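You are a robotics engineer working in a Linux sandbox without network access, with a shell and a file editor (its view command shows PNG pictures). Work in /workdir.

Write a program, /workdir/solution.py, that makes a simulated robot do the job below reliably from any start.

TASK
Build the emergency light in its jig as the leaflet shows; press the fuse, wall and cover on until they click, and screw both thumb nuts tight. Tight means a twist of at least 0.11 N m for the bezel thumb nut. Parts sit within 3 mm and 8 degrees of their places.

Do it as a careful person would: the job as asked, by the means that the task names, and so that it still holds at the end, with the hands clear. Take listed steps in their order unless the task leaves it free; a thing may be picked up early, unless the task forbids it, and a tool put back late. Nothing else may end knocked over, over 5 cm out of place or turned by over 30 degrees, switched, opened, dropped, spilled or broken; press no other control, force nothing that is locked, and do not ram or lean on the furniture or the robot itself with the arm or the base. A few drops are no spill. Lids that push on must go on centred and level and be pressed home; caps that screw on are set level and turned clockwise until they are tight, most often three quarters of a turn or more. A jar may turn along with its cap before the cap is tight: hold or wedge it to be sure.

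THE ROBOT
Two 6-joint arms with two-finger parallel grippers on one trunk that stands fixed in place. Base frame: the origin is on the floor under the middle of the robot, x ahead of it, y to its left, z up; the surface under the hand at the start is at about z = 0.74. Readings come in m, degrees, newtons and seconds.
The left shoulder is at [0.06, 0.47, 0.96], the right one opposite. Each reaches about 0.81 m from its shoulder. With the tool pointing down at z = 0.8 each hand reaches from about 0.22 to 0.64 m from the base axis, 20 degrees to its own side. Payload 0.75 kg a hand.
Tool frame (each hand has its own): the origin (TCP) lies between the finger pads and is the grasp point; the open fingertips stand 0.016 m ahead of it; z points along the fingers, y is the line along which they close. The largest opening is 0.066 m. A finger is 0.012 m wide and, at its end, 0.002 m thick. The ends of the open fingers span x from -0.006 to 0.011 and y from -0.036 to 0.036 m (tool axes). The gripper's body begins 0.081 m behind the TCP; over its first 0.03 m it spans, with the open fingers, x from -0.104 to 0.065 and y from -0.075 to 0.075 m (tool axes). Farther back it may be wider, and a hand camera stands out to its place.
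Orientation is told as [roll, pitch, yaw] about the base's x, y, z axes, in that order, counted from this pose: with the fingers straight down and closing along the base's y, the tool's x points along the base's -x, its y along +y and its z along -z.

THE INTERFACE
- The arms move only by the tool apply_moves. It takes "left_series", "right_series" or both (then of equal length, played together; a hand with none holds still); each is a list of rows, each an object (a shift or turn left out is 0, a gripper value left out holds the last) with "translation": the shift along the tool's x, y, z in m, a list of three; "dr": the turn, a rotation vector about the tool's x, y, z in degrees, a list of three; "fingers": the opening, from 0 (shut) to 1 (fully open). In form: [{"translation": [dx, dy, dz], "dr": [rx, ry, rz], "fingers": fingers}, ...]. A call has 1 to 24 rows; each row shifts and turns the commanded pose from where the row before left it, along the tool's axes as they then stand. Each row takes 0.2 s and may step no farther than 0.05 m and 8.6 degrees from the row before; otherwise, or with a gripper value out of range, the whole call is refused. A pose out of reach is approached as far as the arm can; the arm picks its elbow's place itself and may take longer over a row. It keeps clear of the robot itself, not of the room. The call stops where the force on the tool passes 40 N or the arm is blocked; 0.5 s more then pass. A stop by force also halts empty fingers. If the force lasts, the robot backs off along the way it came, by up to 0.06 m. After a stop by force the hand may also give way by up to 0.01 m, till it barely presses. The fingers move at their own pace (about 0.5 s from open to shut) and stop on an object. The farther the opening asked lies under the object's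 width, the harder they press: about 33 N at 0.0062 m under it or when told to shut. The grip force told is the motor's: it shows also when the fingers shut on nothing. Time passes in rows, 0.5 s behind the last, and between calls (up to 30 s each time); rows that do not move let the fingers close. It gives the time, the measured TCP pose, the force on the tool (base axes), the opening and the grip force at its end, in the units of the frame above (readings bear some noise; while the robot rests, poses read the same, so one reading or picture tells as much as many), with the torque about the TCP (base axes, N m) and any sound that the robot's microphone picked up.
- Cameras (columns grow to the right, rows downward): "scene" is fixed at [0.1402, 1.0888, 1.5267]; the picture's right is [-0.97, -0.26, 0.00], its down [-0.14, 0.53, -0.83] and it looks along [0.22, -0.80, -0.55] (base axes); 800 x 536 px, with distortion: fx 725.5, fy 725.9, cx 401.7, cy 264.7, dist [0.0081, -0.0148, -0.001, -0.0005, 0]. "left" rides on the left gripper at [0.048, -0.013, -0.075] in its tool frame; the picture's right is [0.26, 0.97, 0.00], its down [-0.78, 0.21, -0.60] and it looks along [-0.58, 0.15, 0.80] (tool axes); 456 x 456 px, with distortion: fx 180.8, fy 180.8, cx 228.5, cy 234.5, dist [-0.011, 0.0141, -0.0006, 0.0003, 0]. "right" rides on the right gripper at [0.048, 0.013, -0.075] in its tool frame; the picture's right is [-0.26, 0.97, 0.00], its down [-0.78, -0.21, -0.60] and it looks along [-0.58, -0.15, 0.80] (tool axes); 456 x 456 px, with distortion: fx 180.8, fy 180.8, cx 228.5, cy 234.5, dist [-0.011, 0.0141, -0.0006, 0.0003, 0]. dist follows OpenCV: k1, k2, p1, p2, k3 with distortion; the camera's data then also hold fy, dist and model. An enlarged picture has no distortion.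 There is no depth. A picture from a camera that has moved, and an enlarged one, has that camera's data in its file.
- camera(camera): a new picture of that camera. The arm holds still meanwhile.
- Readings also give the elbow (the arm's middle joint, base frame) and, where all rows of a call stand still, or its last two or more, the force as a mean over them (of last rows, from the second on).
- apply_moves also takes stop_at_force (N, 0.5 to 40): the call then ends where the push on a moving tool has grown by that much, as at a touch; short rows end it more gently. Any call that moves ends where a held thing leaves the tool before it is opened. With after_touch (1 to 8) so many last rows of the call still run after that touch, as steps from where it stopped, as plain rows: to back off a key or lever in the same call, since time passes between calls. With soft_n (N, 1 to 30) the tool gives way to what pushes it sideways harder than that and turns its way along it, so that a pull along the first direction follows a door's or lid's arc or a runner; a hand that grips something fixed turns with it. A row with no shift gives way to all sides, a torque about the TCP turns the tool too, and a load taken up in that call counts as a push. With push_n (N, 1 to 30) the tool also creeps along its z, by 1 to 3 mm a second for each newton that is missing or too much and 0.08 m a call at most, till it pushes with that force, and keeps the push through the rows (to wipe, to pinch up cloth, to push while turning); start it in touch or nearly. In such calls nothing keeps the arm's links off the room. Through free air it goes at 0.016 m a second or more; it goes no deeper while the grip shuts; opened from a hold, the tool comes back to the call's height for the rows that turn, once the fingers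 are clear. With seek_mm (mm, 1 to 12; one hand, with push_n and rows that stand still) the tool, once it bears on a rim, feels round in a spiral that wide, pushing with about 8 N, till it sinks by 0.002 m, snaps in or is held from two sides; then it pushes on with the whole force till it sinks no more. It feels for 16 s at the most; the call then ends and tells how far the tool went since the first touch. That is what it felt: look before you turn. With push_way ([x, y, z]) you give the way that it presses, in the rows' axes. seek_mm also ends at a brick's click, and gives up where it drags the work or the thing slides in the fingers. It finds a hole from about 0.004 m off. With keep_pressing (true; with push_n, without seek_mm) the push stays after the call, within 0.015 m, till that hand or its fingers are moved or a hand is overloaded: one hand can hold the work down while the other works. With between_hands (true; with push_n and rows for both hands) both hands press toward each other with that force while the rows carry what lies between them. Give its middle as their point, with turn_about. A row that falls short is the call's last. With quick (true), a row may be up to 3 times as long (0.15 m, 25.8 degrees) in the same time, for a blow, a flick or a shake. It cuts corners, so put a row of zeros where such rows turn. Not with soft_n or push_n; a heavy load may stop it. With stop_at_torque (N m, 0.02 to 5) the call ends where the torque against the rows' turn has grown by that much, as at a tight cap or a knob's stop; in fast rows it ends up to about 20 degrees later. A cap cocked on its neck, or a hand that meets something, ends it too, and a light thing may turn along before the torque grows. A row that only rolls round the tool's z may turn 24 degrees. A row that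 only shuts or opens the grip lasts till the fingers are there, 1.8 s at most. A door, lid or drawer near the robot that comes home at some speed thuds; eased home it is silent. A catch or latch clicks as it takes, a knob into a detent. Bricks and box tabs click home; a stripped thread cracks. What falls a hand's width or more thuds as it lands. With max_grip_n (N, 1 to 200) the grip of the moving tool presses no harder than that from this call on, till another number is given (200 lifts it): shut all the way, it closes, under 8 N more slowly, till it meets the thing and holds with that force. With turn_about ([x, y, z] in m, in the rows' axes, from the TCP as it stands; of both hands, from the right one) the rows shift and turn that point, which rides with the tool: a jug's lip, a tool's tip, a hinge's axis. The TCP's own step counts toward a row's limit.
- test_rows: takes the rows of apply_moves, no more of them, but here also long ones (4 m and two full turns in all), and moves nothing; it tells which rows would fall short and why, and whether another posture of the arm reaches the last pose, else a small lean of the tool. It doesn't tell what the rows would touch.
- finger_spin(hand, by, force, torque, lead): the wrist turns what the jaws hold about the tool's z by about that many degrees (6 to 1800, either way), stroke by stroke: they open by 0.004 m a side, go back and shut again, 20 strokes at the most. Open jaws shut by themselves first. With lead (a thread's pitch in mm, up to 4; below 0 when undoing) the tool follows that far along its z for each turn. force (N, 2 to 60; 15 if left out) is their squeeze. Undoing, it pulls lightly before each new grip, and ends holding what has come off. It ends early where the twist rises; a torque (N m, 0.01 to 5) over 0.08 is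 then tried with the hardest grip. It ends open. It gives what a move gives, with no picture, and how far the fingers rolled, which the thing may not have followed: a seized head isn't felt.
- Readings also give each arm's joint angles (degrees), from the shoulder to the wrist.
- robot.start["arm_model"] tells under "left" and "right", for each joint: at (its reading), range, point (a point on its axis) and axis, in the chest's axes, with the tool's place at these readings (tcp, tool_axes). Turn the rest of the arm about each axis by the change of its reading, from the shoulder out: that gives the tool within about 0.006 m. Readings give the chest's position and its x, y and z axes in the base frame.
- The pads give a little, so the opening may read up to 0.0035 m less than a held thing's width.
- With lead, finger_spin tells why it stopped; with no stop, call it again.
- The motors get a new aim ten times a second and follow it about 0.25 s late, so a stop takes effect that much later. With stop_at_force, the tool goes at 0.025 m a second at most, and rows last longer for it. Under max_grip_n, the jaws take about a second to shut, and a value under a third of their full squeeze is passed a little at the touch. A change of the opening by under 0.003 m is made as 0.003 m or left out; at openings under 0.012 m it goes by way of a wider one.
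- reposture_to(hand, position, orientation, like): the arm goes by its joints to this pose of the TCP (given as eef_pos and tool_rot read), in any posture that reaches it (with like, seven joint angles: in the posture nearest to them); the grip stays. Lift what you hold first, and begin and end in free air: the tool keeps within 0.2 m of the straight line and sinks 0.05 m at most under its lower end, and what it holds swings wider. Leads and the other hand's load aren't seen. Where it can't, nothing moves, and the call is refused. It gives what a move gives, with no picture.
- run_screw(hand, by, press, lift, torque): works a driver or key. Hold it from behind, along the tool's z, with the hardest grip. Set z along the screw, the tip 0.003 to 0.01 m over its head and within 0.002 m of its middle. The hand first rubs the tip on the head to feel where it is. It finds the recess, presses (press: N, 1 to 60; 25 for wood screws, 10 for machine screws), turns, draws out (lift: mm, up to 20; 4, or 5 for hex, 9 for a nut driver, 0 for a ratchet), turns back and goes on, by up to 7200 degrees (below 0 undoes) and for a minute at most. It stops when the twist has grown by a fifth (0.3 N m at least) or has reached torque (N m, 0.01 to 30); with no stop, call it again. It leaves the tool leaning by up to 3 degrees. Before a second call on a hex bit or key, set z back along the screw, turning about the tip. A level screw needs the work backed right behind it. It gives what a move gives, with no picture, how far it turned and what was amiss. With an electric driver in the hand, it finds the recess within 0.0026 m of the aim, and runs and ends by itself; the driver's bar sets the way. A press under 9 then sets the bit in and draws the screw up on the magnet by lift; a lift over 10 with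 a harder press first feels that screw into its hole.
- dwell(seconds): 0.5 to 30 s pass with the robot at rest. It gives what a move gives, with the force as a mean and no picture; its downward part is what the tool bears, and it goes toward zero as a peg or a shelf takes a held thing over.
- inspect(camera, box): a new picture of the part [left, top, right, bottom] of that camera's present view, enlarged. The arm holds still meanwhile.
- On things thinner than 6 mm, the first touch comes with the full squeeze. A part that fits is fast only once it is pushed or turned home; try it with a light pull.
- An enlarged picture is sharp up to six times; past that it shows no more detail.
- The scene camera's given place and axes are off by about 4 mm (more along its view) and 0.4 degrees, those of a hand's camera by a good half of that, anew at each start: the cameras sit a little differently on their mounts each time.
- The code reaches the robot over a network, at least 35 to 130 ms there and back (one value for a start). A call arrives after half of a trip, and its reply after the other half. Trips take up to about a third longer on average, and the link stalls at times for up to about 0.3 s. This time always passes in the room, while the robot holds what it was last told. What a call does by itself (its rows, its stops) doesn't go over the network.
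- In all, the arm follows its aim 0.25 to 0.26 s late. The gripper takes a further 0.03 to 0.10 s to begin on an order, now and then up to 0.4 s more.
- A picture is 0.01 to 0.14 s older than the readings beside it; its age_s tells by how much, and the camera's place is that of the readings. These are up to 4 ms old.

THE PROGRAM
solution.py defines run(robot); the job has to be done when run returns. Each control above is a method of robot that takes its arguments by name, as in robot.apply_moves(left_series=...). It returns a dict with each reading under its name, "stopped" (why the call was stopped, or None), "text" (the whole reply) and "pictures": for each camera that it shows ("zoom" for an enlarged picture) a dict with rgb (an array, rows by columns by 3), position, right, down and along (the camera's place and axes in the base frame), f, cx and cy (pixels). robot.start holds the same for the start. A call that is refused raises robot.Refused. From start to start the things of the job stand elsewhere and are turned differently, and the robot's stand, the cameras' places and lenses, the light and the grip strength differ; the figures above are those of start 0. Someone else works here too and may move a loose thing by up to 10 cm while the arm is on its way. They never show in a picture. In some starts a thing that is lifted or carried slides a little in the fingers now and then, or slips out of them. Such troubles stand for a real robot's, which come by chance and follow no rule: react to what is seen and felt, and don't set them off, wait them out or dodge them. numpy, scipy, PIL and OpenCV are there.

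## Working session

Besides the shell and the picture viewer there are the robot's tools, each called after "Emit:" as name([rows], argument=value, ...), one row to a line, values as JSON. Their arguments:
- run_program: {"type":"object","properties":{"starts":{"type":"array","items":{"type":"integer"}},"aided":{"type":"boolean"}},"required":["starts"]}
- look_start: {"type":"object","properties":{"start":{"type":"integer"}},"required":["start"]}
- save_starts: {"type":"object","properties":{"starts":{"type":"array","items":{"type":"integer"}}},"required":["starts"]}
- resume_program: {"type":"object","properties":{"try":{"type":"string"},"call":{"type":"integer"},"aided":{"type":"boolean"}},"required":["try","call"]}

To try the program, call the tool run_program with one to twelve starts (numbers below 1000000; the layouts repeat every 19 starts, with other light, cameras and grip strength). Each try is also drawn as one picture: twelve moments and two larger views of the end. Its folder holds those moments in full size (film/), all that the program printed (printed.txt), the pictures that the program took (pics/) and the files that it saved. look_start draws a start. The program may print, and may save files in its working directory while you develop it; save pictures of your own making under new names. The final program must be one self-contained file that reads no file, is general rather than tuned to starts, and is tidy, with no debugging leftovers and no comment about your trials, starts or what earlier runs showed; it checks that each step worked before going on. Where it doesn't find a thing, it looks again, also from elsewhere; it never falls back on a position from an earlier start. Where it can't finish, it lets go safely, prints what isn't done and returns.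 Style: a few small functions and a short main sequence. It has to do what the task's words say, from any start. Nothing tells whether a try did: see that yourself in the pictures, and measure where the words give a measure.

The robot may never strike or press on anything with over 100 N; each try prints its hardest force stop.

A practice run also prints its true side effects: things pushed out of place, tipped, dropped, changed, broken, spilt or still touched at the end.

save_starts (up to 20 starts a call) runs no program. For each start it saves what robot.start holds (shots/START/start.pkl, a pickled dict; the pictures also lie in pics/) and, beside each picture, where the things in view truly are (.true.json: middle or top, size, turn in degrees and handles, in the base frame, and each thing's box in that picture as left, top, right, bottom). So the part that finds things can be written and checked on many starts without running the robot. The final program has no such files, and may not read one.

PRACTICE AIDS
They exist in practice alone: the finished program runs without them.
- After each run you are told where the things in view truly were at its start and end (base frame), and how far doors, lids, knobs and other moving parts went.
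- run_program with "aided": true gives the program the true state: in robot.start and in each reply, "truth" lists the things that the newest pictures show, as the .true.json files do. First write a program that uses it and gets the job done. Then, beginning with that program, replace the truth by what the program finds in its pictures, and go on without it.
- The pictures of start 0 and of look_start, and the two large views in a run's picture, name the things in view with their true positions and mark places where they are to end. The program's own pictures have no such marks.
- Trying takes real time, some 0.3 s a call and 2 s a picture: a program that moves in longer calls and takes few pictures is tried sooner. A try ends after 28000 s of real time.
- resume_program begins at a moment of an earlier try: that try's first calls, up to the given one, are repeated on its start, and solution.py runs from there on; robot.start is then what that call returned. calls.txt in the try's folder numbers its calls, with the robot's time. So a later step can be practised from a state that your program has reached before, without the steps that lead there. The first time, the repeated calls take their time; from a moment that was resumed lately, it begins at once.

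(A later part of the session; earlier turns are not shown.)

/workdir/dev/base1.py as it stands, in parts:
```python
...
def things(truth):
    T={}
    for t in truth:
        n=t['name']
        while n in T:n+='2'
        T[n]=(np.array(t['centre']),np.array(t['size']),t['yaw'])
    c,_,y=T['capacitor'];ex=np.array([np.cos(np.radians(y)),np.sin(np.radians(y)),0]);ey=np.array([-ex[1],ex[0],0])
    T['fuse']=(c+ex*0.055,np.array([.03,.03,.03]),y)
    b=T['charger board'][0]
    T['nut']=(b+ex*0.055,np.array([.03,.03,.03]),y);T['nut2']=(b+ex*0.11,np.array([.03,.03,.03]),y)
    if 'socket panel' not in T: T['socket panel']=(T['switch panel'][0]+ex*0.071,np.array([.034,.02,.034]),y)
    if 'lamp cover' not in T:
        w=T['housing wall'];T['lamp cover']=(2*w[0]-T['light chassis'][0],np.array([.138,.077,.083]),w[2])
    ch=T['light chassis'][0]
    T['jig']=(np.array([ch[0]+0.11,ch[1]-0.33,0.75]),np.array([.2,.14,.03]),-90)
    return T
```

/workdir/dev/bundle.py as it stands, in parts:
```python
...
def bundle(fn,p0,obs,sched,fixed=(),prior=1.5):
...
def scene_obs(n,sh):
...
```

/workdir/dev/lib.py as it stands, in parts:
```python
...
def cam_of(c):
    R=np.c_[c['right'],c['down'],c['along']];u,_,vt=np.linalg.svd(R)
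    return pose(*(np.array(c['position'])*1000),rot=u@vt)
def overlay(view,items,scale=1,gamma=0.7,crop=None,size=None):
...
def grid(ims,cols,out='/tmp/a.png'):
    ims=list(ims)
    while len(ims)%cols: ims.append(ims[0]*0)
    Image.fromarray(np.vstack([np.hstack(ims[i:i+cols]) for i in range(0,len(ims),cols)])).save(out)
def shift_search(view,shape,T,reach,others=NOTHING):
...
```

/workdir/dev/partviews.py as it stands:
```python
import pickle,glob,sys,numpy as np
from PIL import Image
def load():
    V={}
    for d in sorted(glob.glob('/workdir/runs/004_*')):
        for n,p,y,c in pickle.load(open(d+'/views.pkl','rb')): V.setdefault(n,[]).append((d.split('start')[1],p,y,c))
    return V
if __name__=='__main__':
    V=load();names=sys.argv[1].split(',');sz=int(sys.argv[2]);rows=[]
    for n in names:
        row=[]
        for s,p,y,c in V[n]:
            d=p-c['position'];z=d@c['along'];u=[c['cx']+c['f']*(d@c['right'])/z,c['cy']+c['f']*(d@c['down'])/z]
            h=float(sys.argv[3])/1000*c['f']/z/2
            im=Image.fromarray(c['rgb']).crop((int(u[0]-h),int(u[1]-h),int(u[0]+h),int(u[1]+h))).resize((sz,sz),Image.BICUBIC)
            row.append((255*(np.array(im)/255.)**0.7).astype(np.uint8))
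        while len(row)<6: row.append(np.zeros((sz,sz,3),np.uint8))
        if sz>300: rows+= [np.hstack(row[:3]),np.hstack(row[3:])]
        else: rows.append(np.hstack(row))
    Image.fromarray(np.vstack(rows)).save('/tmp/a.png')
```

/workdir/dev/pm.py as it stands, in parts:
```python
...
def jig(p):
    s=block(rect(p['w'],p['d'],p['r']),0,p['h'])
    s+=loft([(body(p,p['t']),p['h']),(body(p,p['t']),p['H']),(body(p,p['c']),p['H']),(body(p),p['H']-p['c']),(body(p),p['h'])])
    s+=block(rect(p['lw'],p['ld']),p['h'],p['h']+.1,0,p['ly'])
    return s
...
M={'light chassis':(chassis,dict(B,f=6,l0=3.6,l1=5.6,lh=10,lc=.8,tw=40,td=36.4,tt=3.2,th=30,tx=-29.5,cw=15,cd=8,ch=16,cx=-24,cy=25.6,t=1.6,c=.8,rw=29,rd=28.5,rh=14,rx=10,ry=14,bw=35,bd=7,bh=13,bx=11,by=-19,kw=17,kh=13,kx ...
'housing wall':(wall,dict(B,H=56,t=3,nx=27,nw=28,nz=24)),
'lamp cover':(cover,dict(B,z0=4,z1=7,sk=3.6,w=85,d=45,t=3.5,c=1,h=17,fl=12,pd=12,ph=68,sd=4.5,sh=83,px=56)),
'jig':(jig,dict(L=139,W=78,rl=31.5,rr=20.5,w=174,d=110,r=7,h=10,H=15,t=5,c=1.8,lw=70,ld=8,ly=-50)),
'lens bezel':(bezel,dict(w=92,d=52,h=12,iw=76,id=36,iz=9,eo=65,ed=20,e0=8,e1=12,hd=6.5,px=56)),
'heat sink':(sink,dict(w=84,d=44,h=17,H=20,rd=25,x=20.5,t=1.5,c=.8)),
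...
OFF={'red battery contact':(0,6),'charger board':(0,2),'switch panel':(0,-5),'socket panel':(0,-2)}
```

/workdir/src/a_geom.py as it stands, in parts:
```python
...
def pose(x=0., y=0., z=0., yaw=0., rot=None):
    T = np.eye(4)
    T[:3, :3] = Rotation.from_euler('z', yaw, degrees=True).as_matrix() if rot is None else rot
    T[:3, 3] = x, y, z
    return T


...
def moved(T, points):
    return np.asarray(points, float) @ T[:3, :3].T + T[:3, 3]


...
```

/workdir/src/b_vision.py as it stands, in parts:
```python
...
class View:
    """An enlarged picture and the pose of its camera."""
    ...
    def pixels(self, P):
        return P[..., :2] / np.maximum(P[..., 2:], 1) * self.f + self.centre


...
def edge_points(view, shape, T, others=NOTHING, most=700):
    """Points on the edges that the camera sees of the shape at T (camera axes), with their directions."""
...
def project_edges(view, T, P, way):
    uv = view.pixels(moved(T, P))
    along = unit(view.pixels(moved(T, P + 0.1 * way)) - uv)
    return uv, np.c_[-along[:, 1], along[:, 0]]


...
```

View /tmp/a.png

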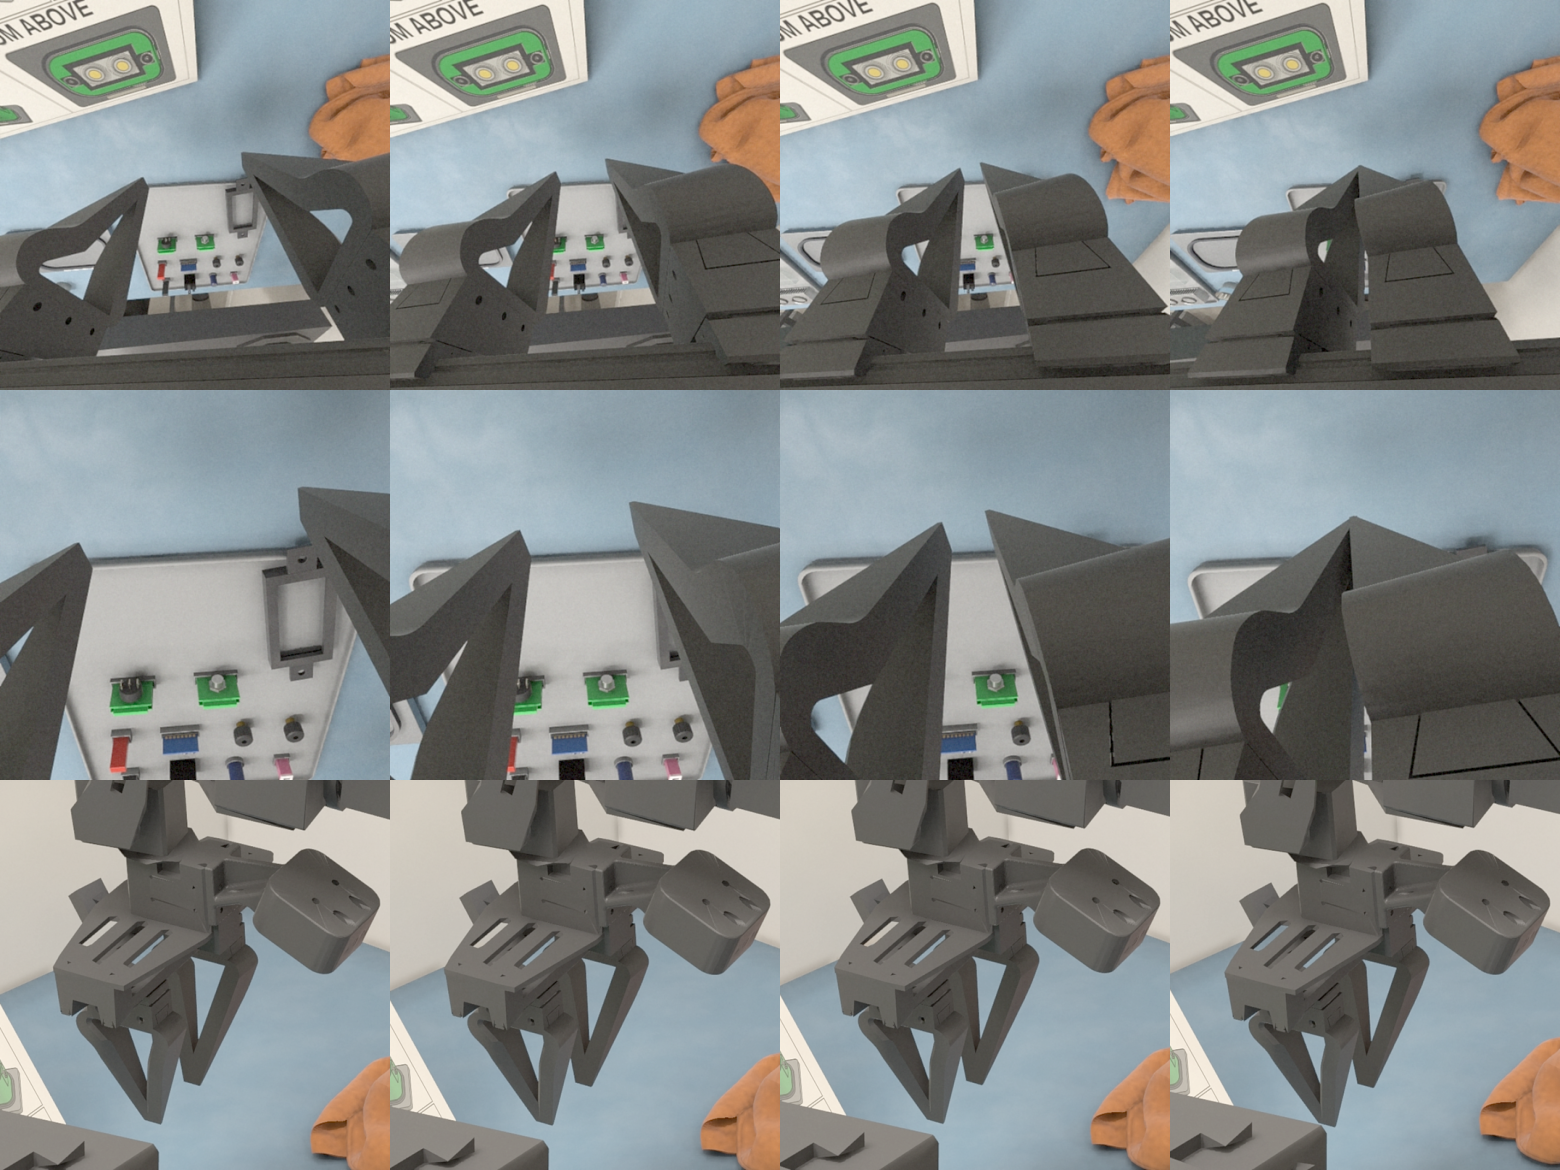

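```bash
cd /workdir/dev; cat > handobs.py <<'E'
exec(open('/workdir/dev/bundle.py').read().split("if __name__")[0])
out,st=pickle.load(open(glob.glob('/workdir/runs/005*/views.pkl')[0],'rb'))
res=pickle.load(open('params.pkl','rb'))
ALIAS={'reflector cup':'reflector cup2','led module2':'led module','black battery contact':'red battery contact'}
O=[];nr=0
for n,p,y,c,h,r in out:
    if p is None: continue
    if h=='right':
        nr+=1
        if nr>33: continue
    m=ALIAS.get(n,n);fn,p0=M[m];p0=res.get(m,p0);sh=fn(p0)
    v=View(c,cam_of(c));z=740 if n in('jig','reflector cup2') else 744
    if n=='lamp cover': z+=6
    if n=='jig': z-=2
    W=pose(p[0]*1e3,p[1]*1e3,z,y)@pose(*OFF.get(m,(0,0)))
    T=inv(v.camera)@W
    def sc(T,k): T=T.copy();T[:3,3]*=k;return T
    best=max((shift_search(v,sh,sc(T@pose(yaw=a),k),150 if n=='jig' else 110) for a in(range(-6,7,3)) for k in(.92,.96,1,1.04,1.08)),key=lambda t:t[1])
    o=dict(v=v,T=best[0],T0=best[0],sd=8,sr=[3,3,3],n=n,m=m,h=h,r=r,W=W)
    bundle(fn,p0,[o],[2,1.5,1,.7,.5,.3,.2],fixed=list(p0))
    e=inv(v.camera@inv(np.eye(4)))
    Wm=v.camera@o['T']
    print(h[0],n[:12].ljust(12),r[h+'_tool_rot'][2],'s%.2f q%.2f'%(best[1],o['q']),Wm[:3,3]-W[:3,3],Rotation.from_matrix(Wm[:3,:3]@W[:3,:3].T).as_rotvec(degrees=True),flush=True)
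    O.append(o)
for o in O: o['v']=vars(o['v'])
pickle.dump(O,open('handobs.pkl','wb'))
E
time python3 handobs.py
```

```text
l lamp cover   0.2 s0.68 q0.57 [2.28 0.51 0.77] [-0.67  0.24 -1.06]
l housing wall -0.4 s0.57 q0.82 [1.67 0.24 3.62] [-0.66  0.54 -0.94]
l light chassi -0.2 s0.67 q0.55 [1.82 0.55 2.09] [-0.52  0.67 -0.93]
l reflector cu -0.2 s0.59 q0.68 [2.16 0.58 2.04] [-0.23 -0.14 -6.03]
l led module2  0.1 s0.81 q0.78 [ 5.34  1.98 -7.4 ] [ 3.1  -6.48 -6.35]
l lamp lens    -0.3 s0.61 q0.76 [1.94 0.8  2.5 ] [-1.25  3.1  -1.17]
l heat sink    -0.3 s0.53 q0.50 [4.49 0.75 1.33] [-1.35 -4.76 -0.72]
l reflector cu -0.1 s0.60 q0.69 [2.87 1.19 2.78] [-0.   -0.15  2.79]
l jig          0.1 s0.53 q0.59 [30.62 17.07  1.2 ] [-0.23 -2.65 -1.19]
l jig          -6.8 s0.52 q0.56 [31.36 16.97  0.21] [ 0.05 -3.29 -1.02]
l reflector cu -7.2 s0.28 q0.41 [5.62 0.83 2.02] [ 0.23 -0.24 -0.84]
l heat sink    -6.6 s0.23 q0.33 [ 0.58 24.77 -9.27] [ 0.15  0.78 -0.92]
l lamp lens    -6.8 s0.15 q0.27 [  9.34 -16.76 -14.55] [-4.03  1.12 -1.25]
l led module2  -7.0 s0.70 q0.60 [ 7.91 -3.51 -4.6 ] [-0.29  3.22  5.66]
l reflector cu -7.2 s0.62 q0.64 [ 6.26 -1.74 -1.4 ] [-0.1   0.37  5.55]
l light chassi -7.3 s0.10 q0.24 [-32.01  -8.81  27.65] [-0.71 -2.72 -5.49]
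l housing wall -6.9 s0.42 q0.52 [ 5.1  -3.2   0.33] [-0.3   0.55 -1.  ]
l lamp cover   -7.0 s0.33 q0.44 [ 5.64 -4.18 -1.95] [-0.12  0.86 -0.8 ]Traceback (most recent call last):
  File "/workdir/dev/handobs.py", line 18, in <module>
    best=max((shift_search(v,sh,sc(T@pose(yaw=a),k),150 if n=='jig' else 110) for a in(range(-6,7,3)) for k in(.92,.96,1,1.04,1.08)),key=lambda t:t[1])
  File "/workdir/dev/handobs.py", line 18, in <genexpr>
    best=max((shift_search(v,sh,sc(T@pose(yaw=a),k),150 if n=='jig' else 110) for a in(range(-6,7,3)) for k in(.92,.96,1,1.04,1.08)),key=lambda t:t[1])
              ~~~~~~~~~~~~^^^^^^^^^^^^^^^^^^^^^^^^^^^^^^^^^^^^^^^^^^^^^^^^^^^
  File "<string>", line 36, in shift_search
AttributeError: 'int' object has no attribute 'argmax'

real	0m22.713s
user	0m36.721s
sys	0m0.622s
```

```bash
cd /workdir/dev; python3 - <<'E'
import pickle,glob
out,st=pickle.load(open(glob.glob('/workdir/runs/005*/views.pkl')[0],'rb'))
for n,p,y,c,h,r in out:
    if n in('jig','lamp cover','lens bezel','gripper','red battery contact'):print(h,n,r['clock'],r[h+'_eef_pos'],r[h+'_tool_rot'],r[h+'_joint angles'],r['stopped'],[k for k in r if ' ' in k and 'joint' not in k and 'chest' not in k])
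E
```

```text
left lamp cover 4.6 [0.5518, 0.3, 0.8651] [-0.1, 0.2, 0.2] [19.0, 39.0, 0.0, 68.6, 0.2, 72.6, 19.1] None []
left jig 18.4 [0.3997, -0.0179, 0.8711] [0.2, -0.1, 0.1] [55.2, 65.8, 0.0, 16.1, -0.2, 98.3, 55.2] None ['left hand out of reach, approached as far as the arm can']
left jig 19.7 [0.3968, -0.0167, 0.8586] [1.2, 0.8, -6.8] [55.4, 66.4, 0.0, 17.3, -0.2, 97.7, 48.5] None ['left hand out of reach, approached as far as the arm can']
left lamp cover 33.4 [0.1878, 0.2227, 0.8716] [0.2, -0.4, -7.0] [63.0, -2.5, 0.0, 132.0, -0.6, 50.4, 56.3] None []
left lamp cover 37.9 [0.1361, 0.2489, 0.8778] [0.0, 0.2, 103.9] [71.0, -11.4, 0.0, 140.3, 0.0, 50.8, 174.8] None ['left hand out of reach, approached as far as the arm can']
left jig 50.7 [0.4129, 0.0208, 0.877] [0.9, 0.1, 104.3] [51.5, 51.9, 0.0, 42.2, 0.9, 86.1, 155.7] None []
right jig 67.1 [0.4341, -0.0441, 0.8623] [0.0, 0.2, 0.0] [48.6, 50.8, 0.0, 47.1, 0.2, 82.2, 48.5] None []
right red battery contact 69.6 [0.3723, -0.193, 0.817] [0.6, -0.3, -0.2] [41.4, 25.3, 0.0, 103.7, 0.3, 50.3, 41.4] None []
right lens bezel 82.2 [0.534, -0.3518, 0.8601] [0.5, 0.6, -0.3] [13.8, 33.3, 0.0, 80.0, 0.7, 67.2, 13.8] None []
right lens bezel 85.8 [0.5046, -0.3121, 0.8574] [0.5, -0.5, 79.9] [19.3, 30.3, 0.0, 85.7, 0.7, 64.2, -61.0] None []
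right red battery contact 98.3 [0.36, -0.182, 0.8153] [0.0, -0.3, 79.7] [43.8, 25.5, 0.0, 103.8, 0.1, 50.5, -36.1] None []
right jig 100.8 [0.4009, -0.0067, 0.8617] [0.2, 0.3, 80.1] [53.6, 54.0, 0.0, 41.1, 0.0, 85.3, -26.5] None []
right jig 104.4 [0.3582, -0.0323, 0.853] [1.0, -0.1, 159.9] [55.8, 42.4, 0.0, 64.8, -0.2, 73.7, -104.1] None []
right red battery contact 106.9 [0.3452, -0.1866, 0.8178] [-0.7, 0.4, 160.1] [44.8, 22.9, 0.0, 107.7, -0.1, 48.6, -115.2] None []
right lens bezel 119.3 [0.4597, -0.3368, 0.8614] [-0.5, -0.4, 160.0] [18.1, 21.5, 0.0, 99.9, 0.7, 58.6, -142.3] None []
right lens bezel 121.4 [0.4703, -0.3476, 0.8701] [-0.1, -0.1, -168.6] [16.6, 21.8, 0.0, 97.5, 0.2, 60.7, -174.9] None ['right hand out of reach, approached as far as the arm can']
right red battery contact 133.5 [0.5771, -0.2497, 0.8065] [0.4, -0.7, -168.7] [23.2, 53.5, 0.0, 52.7, -0.2, 74.4, -168.1] None []
right jig 135.1 [0.6223, -0.2725, 0.8797] [0.1, 0.7, -168.7] [19.4, 65.6, 0.0, 14.7, -0.2, 98.9, -172.0] None ['right hand out of reach, approached as far as the arm can']
right gripper 143.7 [0.6227, -0.2714, 0.8756] [0.1, 0.7, -165.3] [19.5, 66.0, 0.0, 14.8, -0.2, 98.5, -175.2] None ['right hand out of reach, approached as far as the arm can']
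right gripper 144.6 [0.6225, -0.2716, 0.873] [0.2, 0.5, -165.3] [19.5, 66.1, 0.0, 15.2, -0.2, 98.3, -175.2] None ['right hand out of reach, approached as far as the arm can']
right gripper 145.4 [0.6223, -0.2714, 0.871] [0.2, 0.3, -165.4] [19.5, 66.1, 0.0, 15.6, -0.2, 98.0, -175.1] None ['right hand out of reach, approached as far as the arm can']
right gripper 146.3 [0.6211, -0.2719, 0.864] [0.2, -0.3, -165.2] [19.5, 66.1, 0.0, 17.0, -0.2, 97.2, -175.3] None ['right hand out of reach, approached as far as the arm can']
right gripper 147.2 [0.6196, -0.272, 0.8592] [0.3, -0.8, -165.2] [19.5, 65.9, 0.0, 18.2, -0.2, 96.7, -175.3] None ['right hand out of reach, approached as far as the arm can']
```

```bash
cd /workdir/dev; cat > jigs.py <<'E'
exec(open('/workdir/dev/bundle.py').read().split("if __name__")[0])
res=pickle.load(open('params.pkl','rb'))
sh=jig(dict(res['jig'],h=11,H=15.5))
TR={};ims=[]
for s in range(19):
    d=pickle.load(open(f'/workdir/shots/{s}/start.pkl','rb'));seen={}
    for c in ['scene','left','right']:
        for t in json.load(open(f'/workdir/shots/{s}/pics/000_{c}.true.json'))['things']: seen[(t['name'],tuple(t['centre']))]=t
    TR[s]=list(seen.values());ch=[t for t in TR[s] if t['name']=='light chassis'][0]['centre']
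    S=0;xs=np.arange(380,600,1.5);ys=np.arange(-200,100,1.5);yaws=range(-110,-69,2)
    X,Y=np.meshgrid(xs,ys);out=[]
    for cn in ['scene','left','right']:
        c=d['pictures'][cn];v=View(c,cam_of(c))
        gx=cv2.Sobel(v.tone,-1,1,0)/4;gy=cv2.Sobel(v.tone,-1,0,1)/4
        a=(gx*gx-gy*gy).sum(2);b=(2*gx*gy).sum(2);m=(gx*gx+gy*gy).sum(2);m=m+8*np.median(m);G=np.dstack([a/m,b/m])
        best=(0,)
        for y in yaws:
            T=inv(v.camera)@pose(470,-30,740,y);P,w=edge_points(v,sh,T,most=60)
            if len(P)<20: continue
            uv,n=project_edges(v,T,P,w);Pw=moved(pose(0,0,740,y),P);S=0
            for q,nn in zip(Pw,n):
                u=v.pixels(moved(inv(v.camera),np.dstack([X+q[0],Y+q[1],0*X+q[2]]))).astype(np.float32)
                S=S+cv2.remap(G,u,None,1)@np.float32([nn[0]**2-nn[1]**2,2*nn[0]*nn[1]])
            k=S.argmax();best=max(best,(round(float(S.max()/len(P)),2),X.flat[k],Y.flat[k],y))
        out.append(best)
    b=out[0] if out[0][0]>0.3 else max(out)
    J=pose(b[1],b[2],0,b[3]);L=np.array([60,470]);R=np.array([60,-470]);f=lambda x,S:round(norm(moved(J,[x,0,0])[:2]-S))
    print(s,[tuple(float(x) for x in o) for o in out],'ch',ch[:2],'L',f(0,L),'R',f(0,R),'studs',f(-56,L),f(56,R),flush=True)
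    TR[s]={'things':TR[s],'jig':b[1:]}
pickle.dump(TR,open('layouts.pkl','wb'))
for n in('reflector cup','led module','heat sink','lamp lens','lens bezel','lamp cover','switch panel'):
    print(n,[[(round(norm(np.array(t['centre'][:2])*1e3-(R if n in('lens bezel','switch panel') else L)))) for t in TR[s]['things'] if t['name']==n] for s in TR])
E
time python3 jigs.py
```

```text
0 [(0.84, 468.5, 17.5, -88.0), (0.5, 459.5, 34.0, -92.0), (0.57, 473.0, 13.0, -92.0)] ch [0.346, 0.35] L 610 R 636 studs 568 596
1 [(0.86, 485.0, 11.5, -90.0), (0.75, 462.5, 43.0, -94.0), (0.63, 456.5, 14.5, -90.0)] ch [0.345, 0.338] L 625 R 642 studs 585 601
2 [(0.9, 426.5, -18.5, -90.0), (0.85, 417.5, -33.5, -92.0), (0.66, 405.5, -30.5, -90.0)] ch [0.296, 0.3] L 611 R 582 studs 567 539
3 [(0.43, 444.5, 5.5, -92.0), (0.82, 431.0, 19.0, -92.0), (0.79, 431.0, 1.0, -90.0)] ch [0.296, 0.346] L 603 R 612 studs 562 568
4 [(0.42, 429.5, -24.5, -88.0), (0.6, 399.5, -20.0, -92.0), (0.78, 465.5, -57.5, -92.0)] ch [0.296, 0.3] L 617 R 579 studs 572 538
5 [(0.92, 476.0, 22.0, -90.0), (0.81, 462.5, -3.5, -86.0), (0.79, 485.0, 4.0, -90.0)] ch [0.346, 0.35] L 611 R 644 studs 572 603
6 [(0.37, 419.0, -87.5, -110.0), (0.53, 428.0, -0.5, -90.0), (0.74, 414.5, -26.0, -94.0)] ch [0.296, 0.3] L 663 R 525 studs 631 474
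7 [(0.31, 477.5, -30.5, -94.0), (0.45, 464.0, -32.0, -88.0), (0.63, 471.5, -9.5, -92.0)] ch [0.346, 0.3] L 652 R 606 studs 613 564
8 [(0.86, 533.0, 32.5, -90.0), (0.32, 513.5, -27.5, -94.0), (0.35, 587.0, -177.5, -76.0)] ch [0.396, 0.35] L 644 R 690 studs 608 650
9 [(0.87, 474.5, -29.0, -90.0), (0.48, 447.5, -24.5, -90.0), (0.62, 489.5, -24.5, -90.0)] ch [0.346, 0.3] L 649 R 605 studs 607 566
10 [(0.34, 425.0, 25.0, -90.0), (0.86, 417.5, 17.5, -94.0), (0.72, 422.0, 35.5, -84.0)] ch [0.296, 0.35] L 576 R 615 studs 533 571
11 [(0.82, 417.5, -18.5, -90.0), (0.77, 417.5, -38.0, -88.0), (0.75, 414.5, -20.0, -90.0)] ch [0.294, 0.284] L 605 R 576 studs 561 533
12 [(0.91, 426.5, -24.5, -90.0), (0.68, 404.0, -20.0, -94.0), (0.69, 428.0, -26.0, -90.0)] ch [0.296, 0.3] L 616 R 577 studs 571 535
13 [(0.84, 476.0, -77.0, -92.0), (0.44, 473.0, -56.0, -86.0), (0.8, 474.5, -93.5, -88.0)] ch [0.346, 0.25] L 687 R 572 studs 645 534
14 [(0.9, 432.5, 26.5, -90.0), (0.87, 431.0, 26.5, -90.0), (0.78, 422.0, 14.5, -86.0)] ch [0.296, 0.35] L 579 R 621 studs 538 577
15 [(0.36, 405.5, 70.0, -92.0), (0.39, 504.5, -120.5, -92.0), (0.43, 524.0, -123.5, -94.0)] ch [0.396, 0.2] L 529 R 641 studs 489 594
16 [(0.51, 425.0, -122.0, -88.0), (0.71, 428.0, -137.0, -90.0), (0.9, 420.5, -129.5, -92.0)] ch [0.296, 0.2] L 695 R 504 studs 647 469
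17 [(0.31, 537.5, -198.5, -94.0), (0.84, 453.5, 29.5, -94.0), (0.57, 486.5, 4.0, -96.0)] ch [0.331, 0.366] L 822 R 549 studs 779 520
18 [(0.69, 465.5, 41.5, -88.0), (0.85, 465.5, -3.5, -90.0), (0.64, 474.5, -2.0, -88.0)] ch [0.346, 0.35] L 590 R 653 studs 549 611
reflector cup [[490, 725], [494, 529], [474, 483], [448, 407], [474, 474], [490, 673], [474, 515], [515, 739], [534, 715], [515, 527], [446, 639], [482, 581], [474, 515], [544, 586], [446, 630], [615, 841], [540, 589], [466, 519], [490, 687]]
led module [[605, 561], [611, 593], [573, 532], [496, 547], [637, 593], [559, 617], [608, 548], [638, 602], [605, 641], [670, 617], [550, 545], [571, 581], [552, 620], [640, 608], [488, 525], [689, 709], [650, 603], [532, 672], [588, 528]]
heat sink [[537], [390], [388], [352], [388], [579], [388], [448], [515], [701], [358], [407], [428], [458], [464], [569], [473], [506], [497]]
lamp lens [[441], [448], [437], [526], [658], [487], [437], [559], [415], [473], [440], [451], [552], [508], [378], [628], [739], [414], [437]]
lens bezel [[539], [556], [453], [500], [477], [547], [485], [518], [582], [516], [490], [477], [494], [502], [503], [554], [593], [536], [557]]
lamp cover [[516], [], [], [], [], [], [], [], [], [], [], [], [], [], [], [], [], [], []]
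switch panel [[503], [512], [457], [468], [443], [515], [444], [472], [540], [489], [489], [436], [455], [464], [477], [493], [398], [509], [511]]
real	3m15.159s
user	3m14.902s
sys	0m0.316s
```

```bash
cd /workdir/dev; python3 - <<'E'
s=open('handobs.py').read()
s=s.replace("    m=ALIAS","    if h=='left' and abs(r['left_tool_rot'][2])>3 and n not in('jig',): continue\n    if h=='left' and abs(r['left_tool_rot'][2])>30: continue\n    if n=='jig': p=np.array([.4265,-.0185,0])\n    m=ALIAS")
s=s.replace("    print(h[0]","    if h=='right':print(h[0]")
open('handobs.py','w').write(s)
E
export OMP_NUM_THREADS=1 OPENBLAS_NUM_THREADS=1; time python3 handobs.py; cat > t1.py <<'E'
exec(open('/workdir/dev/bundle.py').read().split("if __name__")[0])
O=pickle.load(open('handobs.pkl','rb'));res=pickle.load(open('params.pkl','rb'))
for o in O: v=View.__new__(View);v.__dict__=o['v'];o['v']=v
ims=[]
for n in ['red battery contact','changeover relay','capacitor','fuse','nut','charger board','switch panel','socket panel']:
    for o in O:
        if o['n']==n: fn,p0=M[o['m']];ims.append(overlay(o['v'],[(fn(res.get(o['m'],p0)),o['T'])],crop=1.25,size=260,gamma=.6))
grid(ims,6)
E
python3 t1.py
```

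```text
r jig          0.0 s0.63 q0.74 [ -9.81 -14.04   0.97] [ 1.76  4.13 -0.28]
r red battery  -0.2 s0.34 q0.57 [-2.04 -3.86 -4.93] [ 2.05  1.   -0.97]
r black batter -0.1 s0.32 q0.54 [-2.27 -5.05 -2.71] [ 0.69  2.03 -1.62]
r changeover r -0.2 s0.59 q0.84 [-2.84 -3.8  -5.4 ] [ 1.    3.74 -2.9 ]
r capacitor    -0.1 s0.45 q0.62 [-3.1  -2.39 -5.8 ] [3.1  3.59 6.65]
r fuse         -0.1 s0.53 q0.62 [-4.32  2.81  6.73] [ 1.79  1.29 -3.13]
r nut          -0.1 s0.41 q0.65 [-0.27 -8.39 -3.76] [ 0.72 -0.71 -3.68]
r charger boar 0.0 s0.40 q0.49 [-1.63 -3.1  -0.71] [-2.47 -5.77 -2.75]
r switch panel -0.2 s0.41 q0.50 [-3.37 -3.07 -5.9 ] [ 0.85  2.48 -2.42]
r socket panel -0.3 s0.39 q0.54 [-2.69 -2.84 -7.7 ] [ 1.3   2.41 -2.77]
r lens bezel   -0.3 s0.45 q0.70 [-3.64  3.6  -4.03] [ 3.32  1.59 -1.28]
r lens bezel   79.9 s0.41 q0.70 [-3.79  5.21 -7.03] [ 2.83  2.08 -1.42]
r socket panel 80.1 s0.43 q0.55 [ -2.63   1.5  -10.14] [ 1.72  1.94 -2.24]
r switch panel 80.1 s0.44 q0.49 [-2.51  0.45 -6.51] [ 1.87  1.78 -2.05]
r charger boar 79.9 s0.45 q0.63 [-2.72 -0.81 -2.16] [ 0.37  0.94 -3.05]
r nut          79.8 s0.47 q0.67 [ 0.12 -5.64 -3.93] [ 3.14  0.17 -0.73]
r fuse         80.0 s0.56 q0.50 [-3.34  1.37  9.42] [10.18 -3.32 -6.28]
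r capacitor    79.9 s0.46 q0.62 [ -1.58   2.23 -14.35] [ 0.16  3.78 -2.98]
r changeover r 80.0 s0.48 q0.71 [-0.68  2.23 -8.64] [ 6.96  0.94 -2.14]
r black batter 80.0 s0.31 q0.59 [-3.39 -2.22 -4.11] [ 0.98  4.31 -4.15]
r red battery  79.7 s0.32 q0.60 [-2.01 -0.32 -3.38] [ 3.36  2.27 -3.26]
r jig          80.1 s0.59 q0.74 [ -8.17 -12.11  -2.73] [2.46 3.67 0.05]
r jig          159.9 s0.60 q0.65 [-10.87 -11.81  -5.44] [ 2.81  3.87 -0.84]
r red battery  160.1 s0.42 q0.51 [-5.31 -0.13 -6.1 ] [ 1.51  1.75 -5.09]
r black batter 160.2 s0.42 q0.62 [-4.42 -1.45 -5.99] [ 0.91  0.62 -2.61]
r changeover r 160.1 s0.52 q0.92 [-8.14  0.25 -7.44] [ 2.11  7.34 -2.68]
r capacitor    160.1 s0.49 q0.56 [-4.83  0.59 -5.46] [1.01 0.68 3.47]
r fuse         160.2 s0.55 q0.56 [ -5.24   5.01 -10.84] [ 5.89  8.16 -3.29]
r nut          160.2 s0.43 q0.61 [-3.67 -4.35 -5.51] [ 2.81  3.66 -2.4 ]
r charger boar 160.2 s0.48 q0.60 [-5.49  0.21 -4.98] [-0.41  1.5  -2.31]
r switch panel 160.0 s0.40 q0.50 [-6.68  1.43 -6.28] [ 2.67  3.65 -1.85]
r socket panel 160.0 s0.37 q0.48 [-6.67  1.87 -8.06] [ 2.86  2.73 -2.57]
r lens bezel   160.0 s0.48 q0.77 [-6.31  6.57 -6.97] [ 3.25  1.82 -1.71]
real	0m44.116s
user	0m43.215s
sys	0m0.748s
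```

View /tmp/a.png

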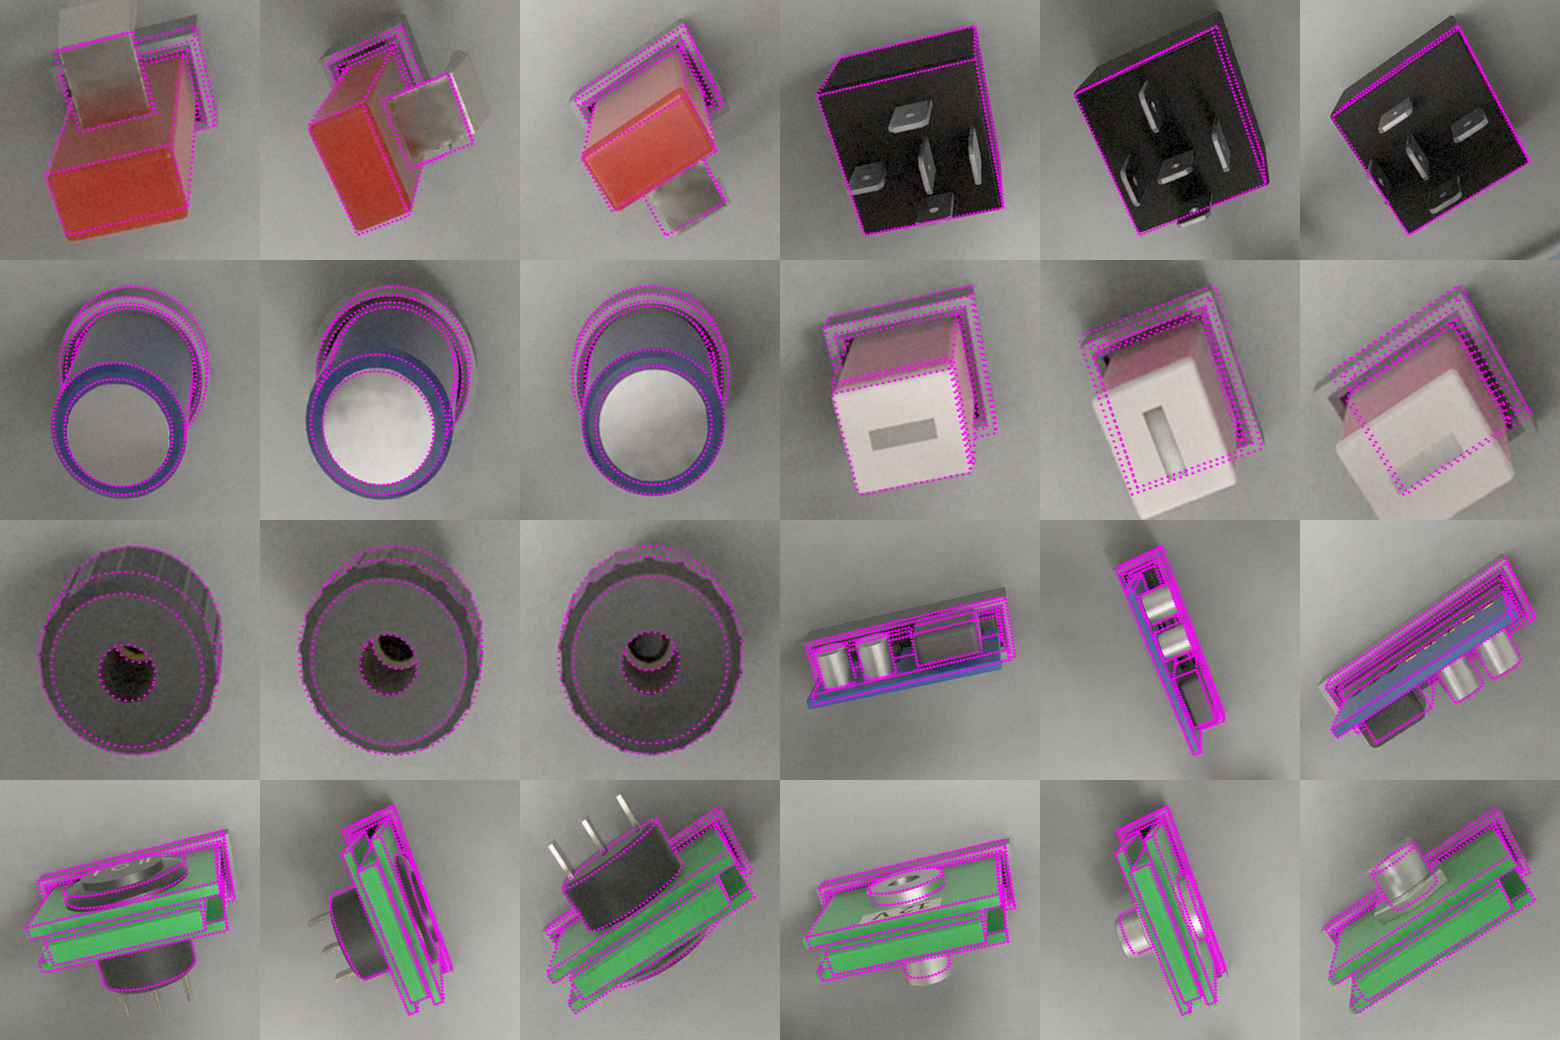

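```bash
cd /workdir/dev; cat > refine.py <<'E'
exec(open('/workdir/dev/bundle.py').read().split("if __name__")[0])
O=pickle.load(open('handobs.pkl','rb'));res=pickle.load(open('params.pkl','rb'))
for o in O: v=View.__new__(View);v.__dict__=o['v'];o['v']=v
ims=[];size=int(sys.argv[2]);pick=[int(a) for a in sys.argv[3].split(',')]
for n in sys.argv[1].split(','):
    fn,p0=M[n];obs=scene_obs(n,fn(p0))
    for o in O:
        if o['m']==n:
            if o['h']=='right' and n not in('jig',):
                W=o['v'].camera@o['T'];W[:3,:3]=Rotation.from_rotvec([2.4,2.4,-2],degrees=True).as_matrix()@o['W'][:3,:3]
                o['T']=inv(o['v'].camera)@W;o['T']=o['T0']=shift_search(o['v'],fn(p0),o['T'],40)[0];o['sr']=[1,1,2]
            obs.append(o)
    bundle(fn,p0,obs,[1,.7,.5,.4],fixed=list(p0))
    p,sd=bundle(fn,p0,obs,[float(a) for a in sys.argv[4].split(',')] if len(sys.argv)>4 else [.5,.4,.4,.3,.3,.25,.2,.2,.15,.15,.12,.12],fixed=FIX.get(n,()))
    print(n,'q',np.array([o['q'] for o in obs]),' '.join(f"{k}={p[k]:.2f}"+('?' if sd.get(k,0)>.25 else '') for k in p))
    res[n]=p
    ims+=[overlay(obs[i]['v'],[(fn(p),obs[i]['T'])],crop=1.2,size=size,gamma=.6) for i in pick]
grid(ims,1560//size);pickle.dump(res,open('params.pkl','wb'))
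E
cat >> pm.py <<'E'
def upd(n,**k): M[n][1].update(k)
upd('light chassis',rl=30,rr=20,f=6,l0=3.9,l1=5.5,lh=10.5,lc=.8,tw=40.4,td=36,th=30,tx=-28.1,cw=15,cd=9,ch=16,cx=-23,cy=25.5,t=1.8,c=1,rw=29,rd=29,rh=15,rx=11,bh=14,bx=12,kh=15,kx=48,fw=14,fd=12,fh=15,fx=50,ft=1.8)
upd('housing wall',rl=30,rr=20,t=3.4,nx=28,nz=22)
upd('lamp cover',rl=30,rr=20,z0=3.5,z1=6,sk=3.9,w=85,d=45,t=2.8,c=1,h=19.3,fl=15.5,pd=11.5,ph=66.3,sd=4.8,sh=83,px=56)
upd('jig',L=139,W=78,rl=30.5,rr=20.5,w=174,d=111,r=7.4,h=10,H=14.5,t=5.2,c=1.8,lw=70,ld=8.8,ly=-50.7)
upd('red battery contact',d=8,nd=9,nt=1.6,nc=1,nh=8)
upd('changeover relay',d=27.5)
upd('fuse',w=13,d=11,w1=12.5,d1=10.5,z=21.5,h=23,nw=14,nd=12,nt=1.6,nc=1)
upd('capacitor',t=12.5,nt=1.6,nc=1)
upd('charger board',nt=1.6,nc=1)
upd('switch panel',w=27,g=4.4,D=7.6,t=1.6,nd=8.6,nt=1.6,nc=1)
upd('socket panel',w=27,g=4.4,D=7.6,t=1.6,nd=8.6,nt=1.6,nc=1)
FIX={'red battery contact':['h'],'capacitor':['h'],'charger board':['h'],'switch panel':['h'],'socket panel':['h'],'light chassis':['L','th'],'housing wall':['L'],'lamp cover':['L','sh'],'heat sink':['w','H'],'lamp lens':['w'],'lens bezel':['eo','h'],'led module':['H'],'reflector cup2':['h']}
E
export OMP_NUM_THREADS=1 OPENBLAS_NUM_THREADS=1; time python3 refine.py "red battery contact,changeover relay,capacitor,fuse,nut,charger board,switch panel,socket panel" 260 1,4,7
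```

```text
red battery contact q [0.79 0.69 0.64 0.65 0.66 0.64 0.69 0.67 0.71 0.7  0.67 0.71] nw=16.57 nd=10.66 nh=8.96 nt=0.02 nc=-0.00 w=13.63 d=7.75 h=38.00 tw=7.88 tl=8.94 tz=26.32
changeover relay q [0.79 0.64 0.89 0.75 0.74 0.83 0.9  0.89 0.95] w=27.72 d=27.01 h=24.56
capacitor q [0.73 0.57 0.77 0.7  0.66 0.72 0.82 0.79 0.79] nw=18.43 nh=6.66 nt=-0.01 nc=0.00 d=15.86 h=26.00 c=-0.61 t=12.50?
fuse q [0.69 0.82 0.81 0.72 0.77 0.76 0.69 0.74 0.73] nw=14.48 nd=13.43 nh=4.97 nt=1.13 nc=0.03 w=11.75 d=10.61 z=22.58 w1=12.82 d1=10.72 h=24.03
nut q [0.82 0.84 0.84 0.83 0.84 0.87 0.65 0.8  0.74] b=8.81? z0=8.13 d=17.74 z1=18.84 t=15.61 h=20.00 i=5.57
charger board q [0.5  0.73 0.66 0.51 0.71 0.5  0.74 0.64 0.61] nw=36.38 nd=7.24 nh=7.03 nt=1.13 nc=0.02 w=34.87 d=7.93 z=7.85 pw=33.70 pt=1.47 h=26.00 py=0.35 iw=10.55 id=5.76 i0=12.37 i1=22.34 ix=-8.53 k1=3.98 k2=11.46 kd=5.54 kl=6.05 kz=21.06
switch panel q [0.61 0.7  0.71 0.59 0.67 0.56 0.63 0.57 0.6 ] nw=36.39 nd=9.71 nh=4.95 nt=1.01 nc=-0.06 w=27.28 g=3.08 h=34.00 W=33.58 t=1.65 H=29.12 D=7.43 fd=22.59 fl=5.81 z=17.37 bd=18.01 bl=12.25
socket panel q [0.62 0.75 0.72 0.61 0.71 0.63 0.64 0.65 0.65] nw=36.68 nd=9.69 nh=4.98 nt=1.02 nc=-0.06 w=27.51 g=3.11 h=34.00 W=33.91 t=1.63 H=28.97 D=7.42 fd=14.16 fl=5.93 z=15.18 bd=9.33 bl=11.90
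real	0m11.773s
user	0m11.105s
sys	0m0.620s
```

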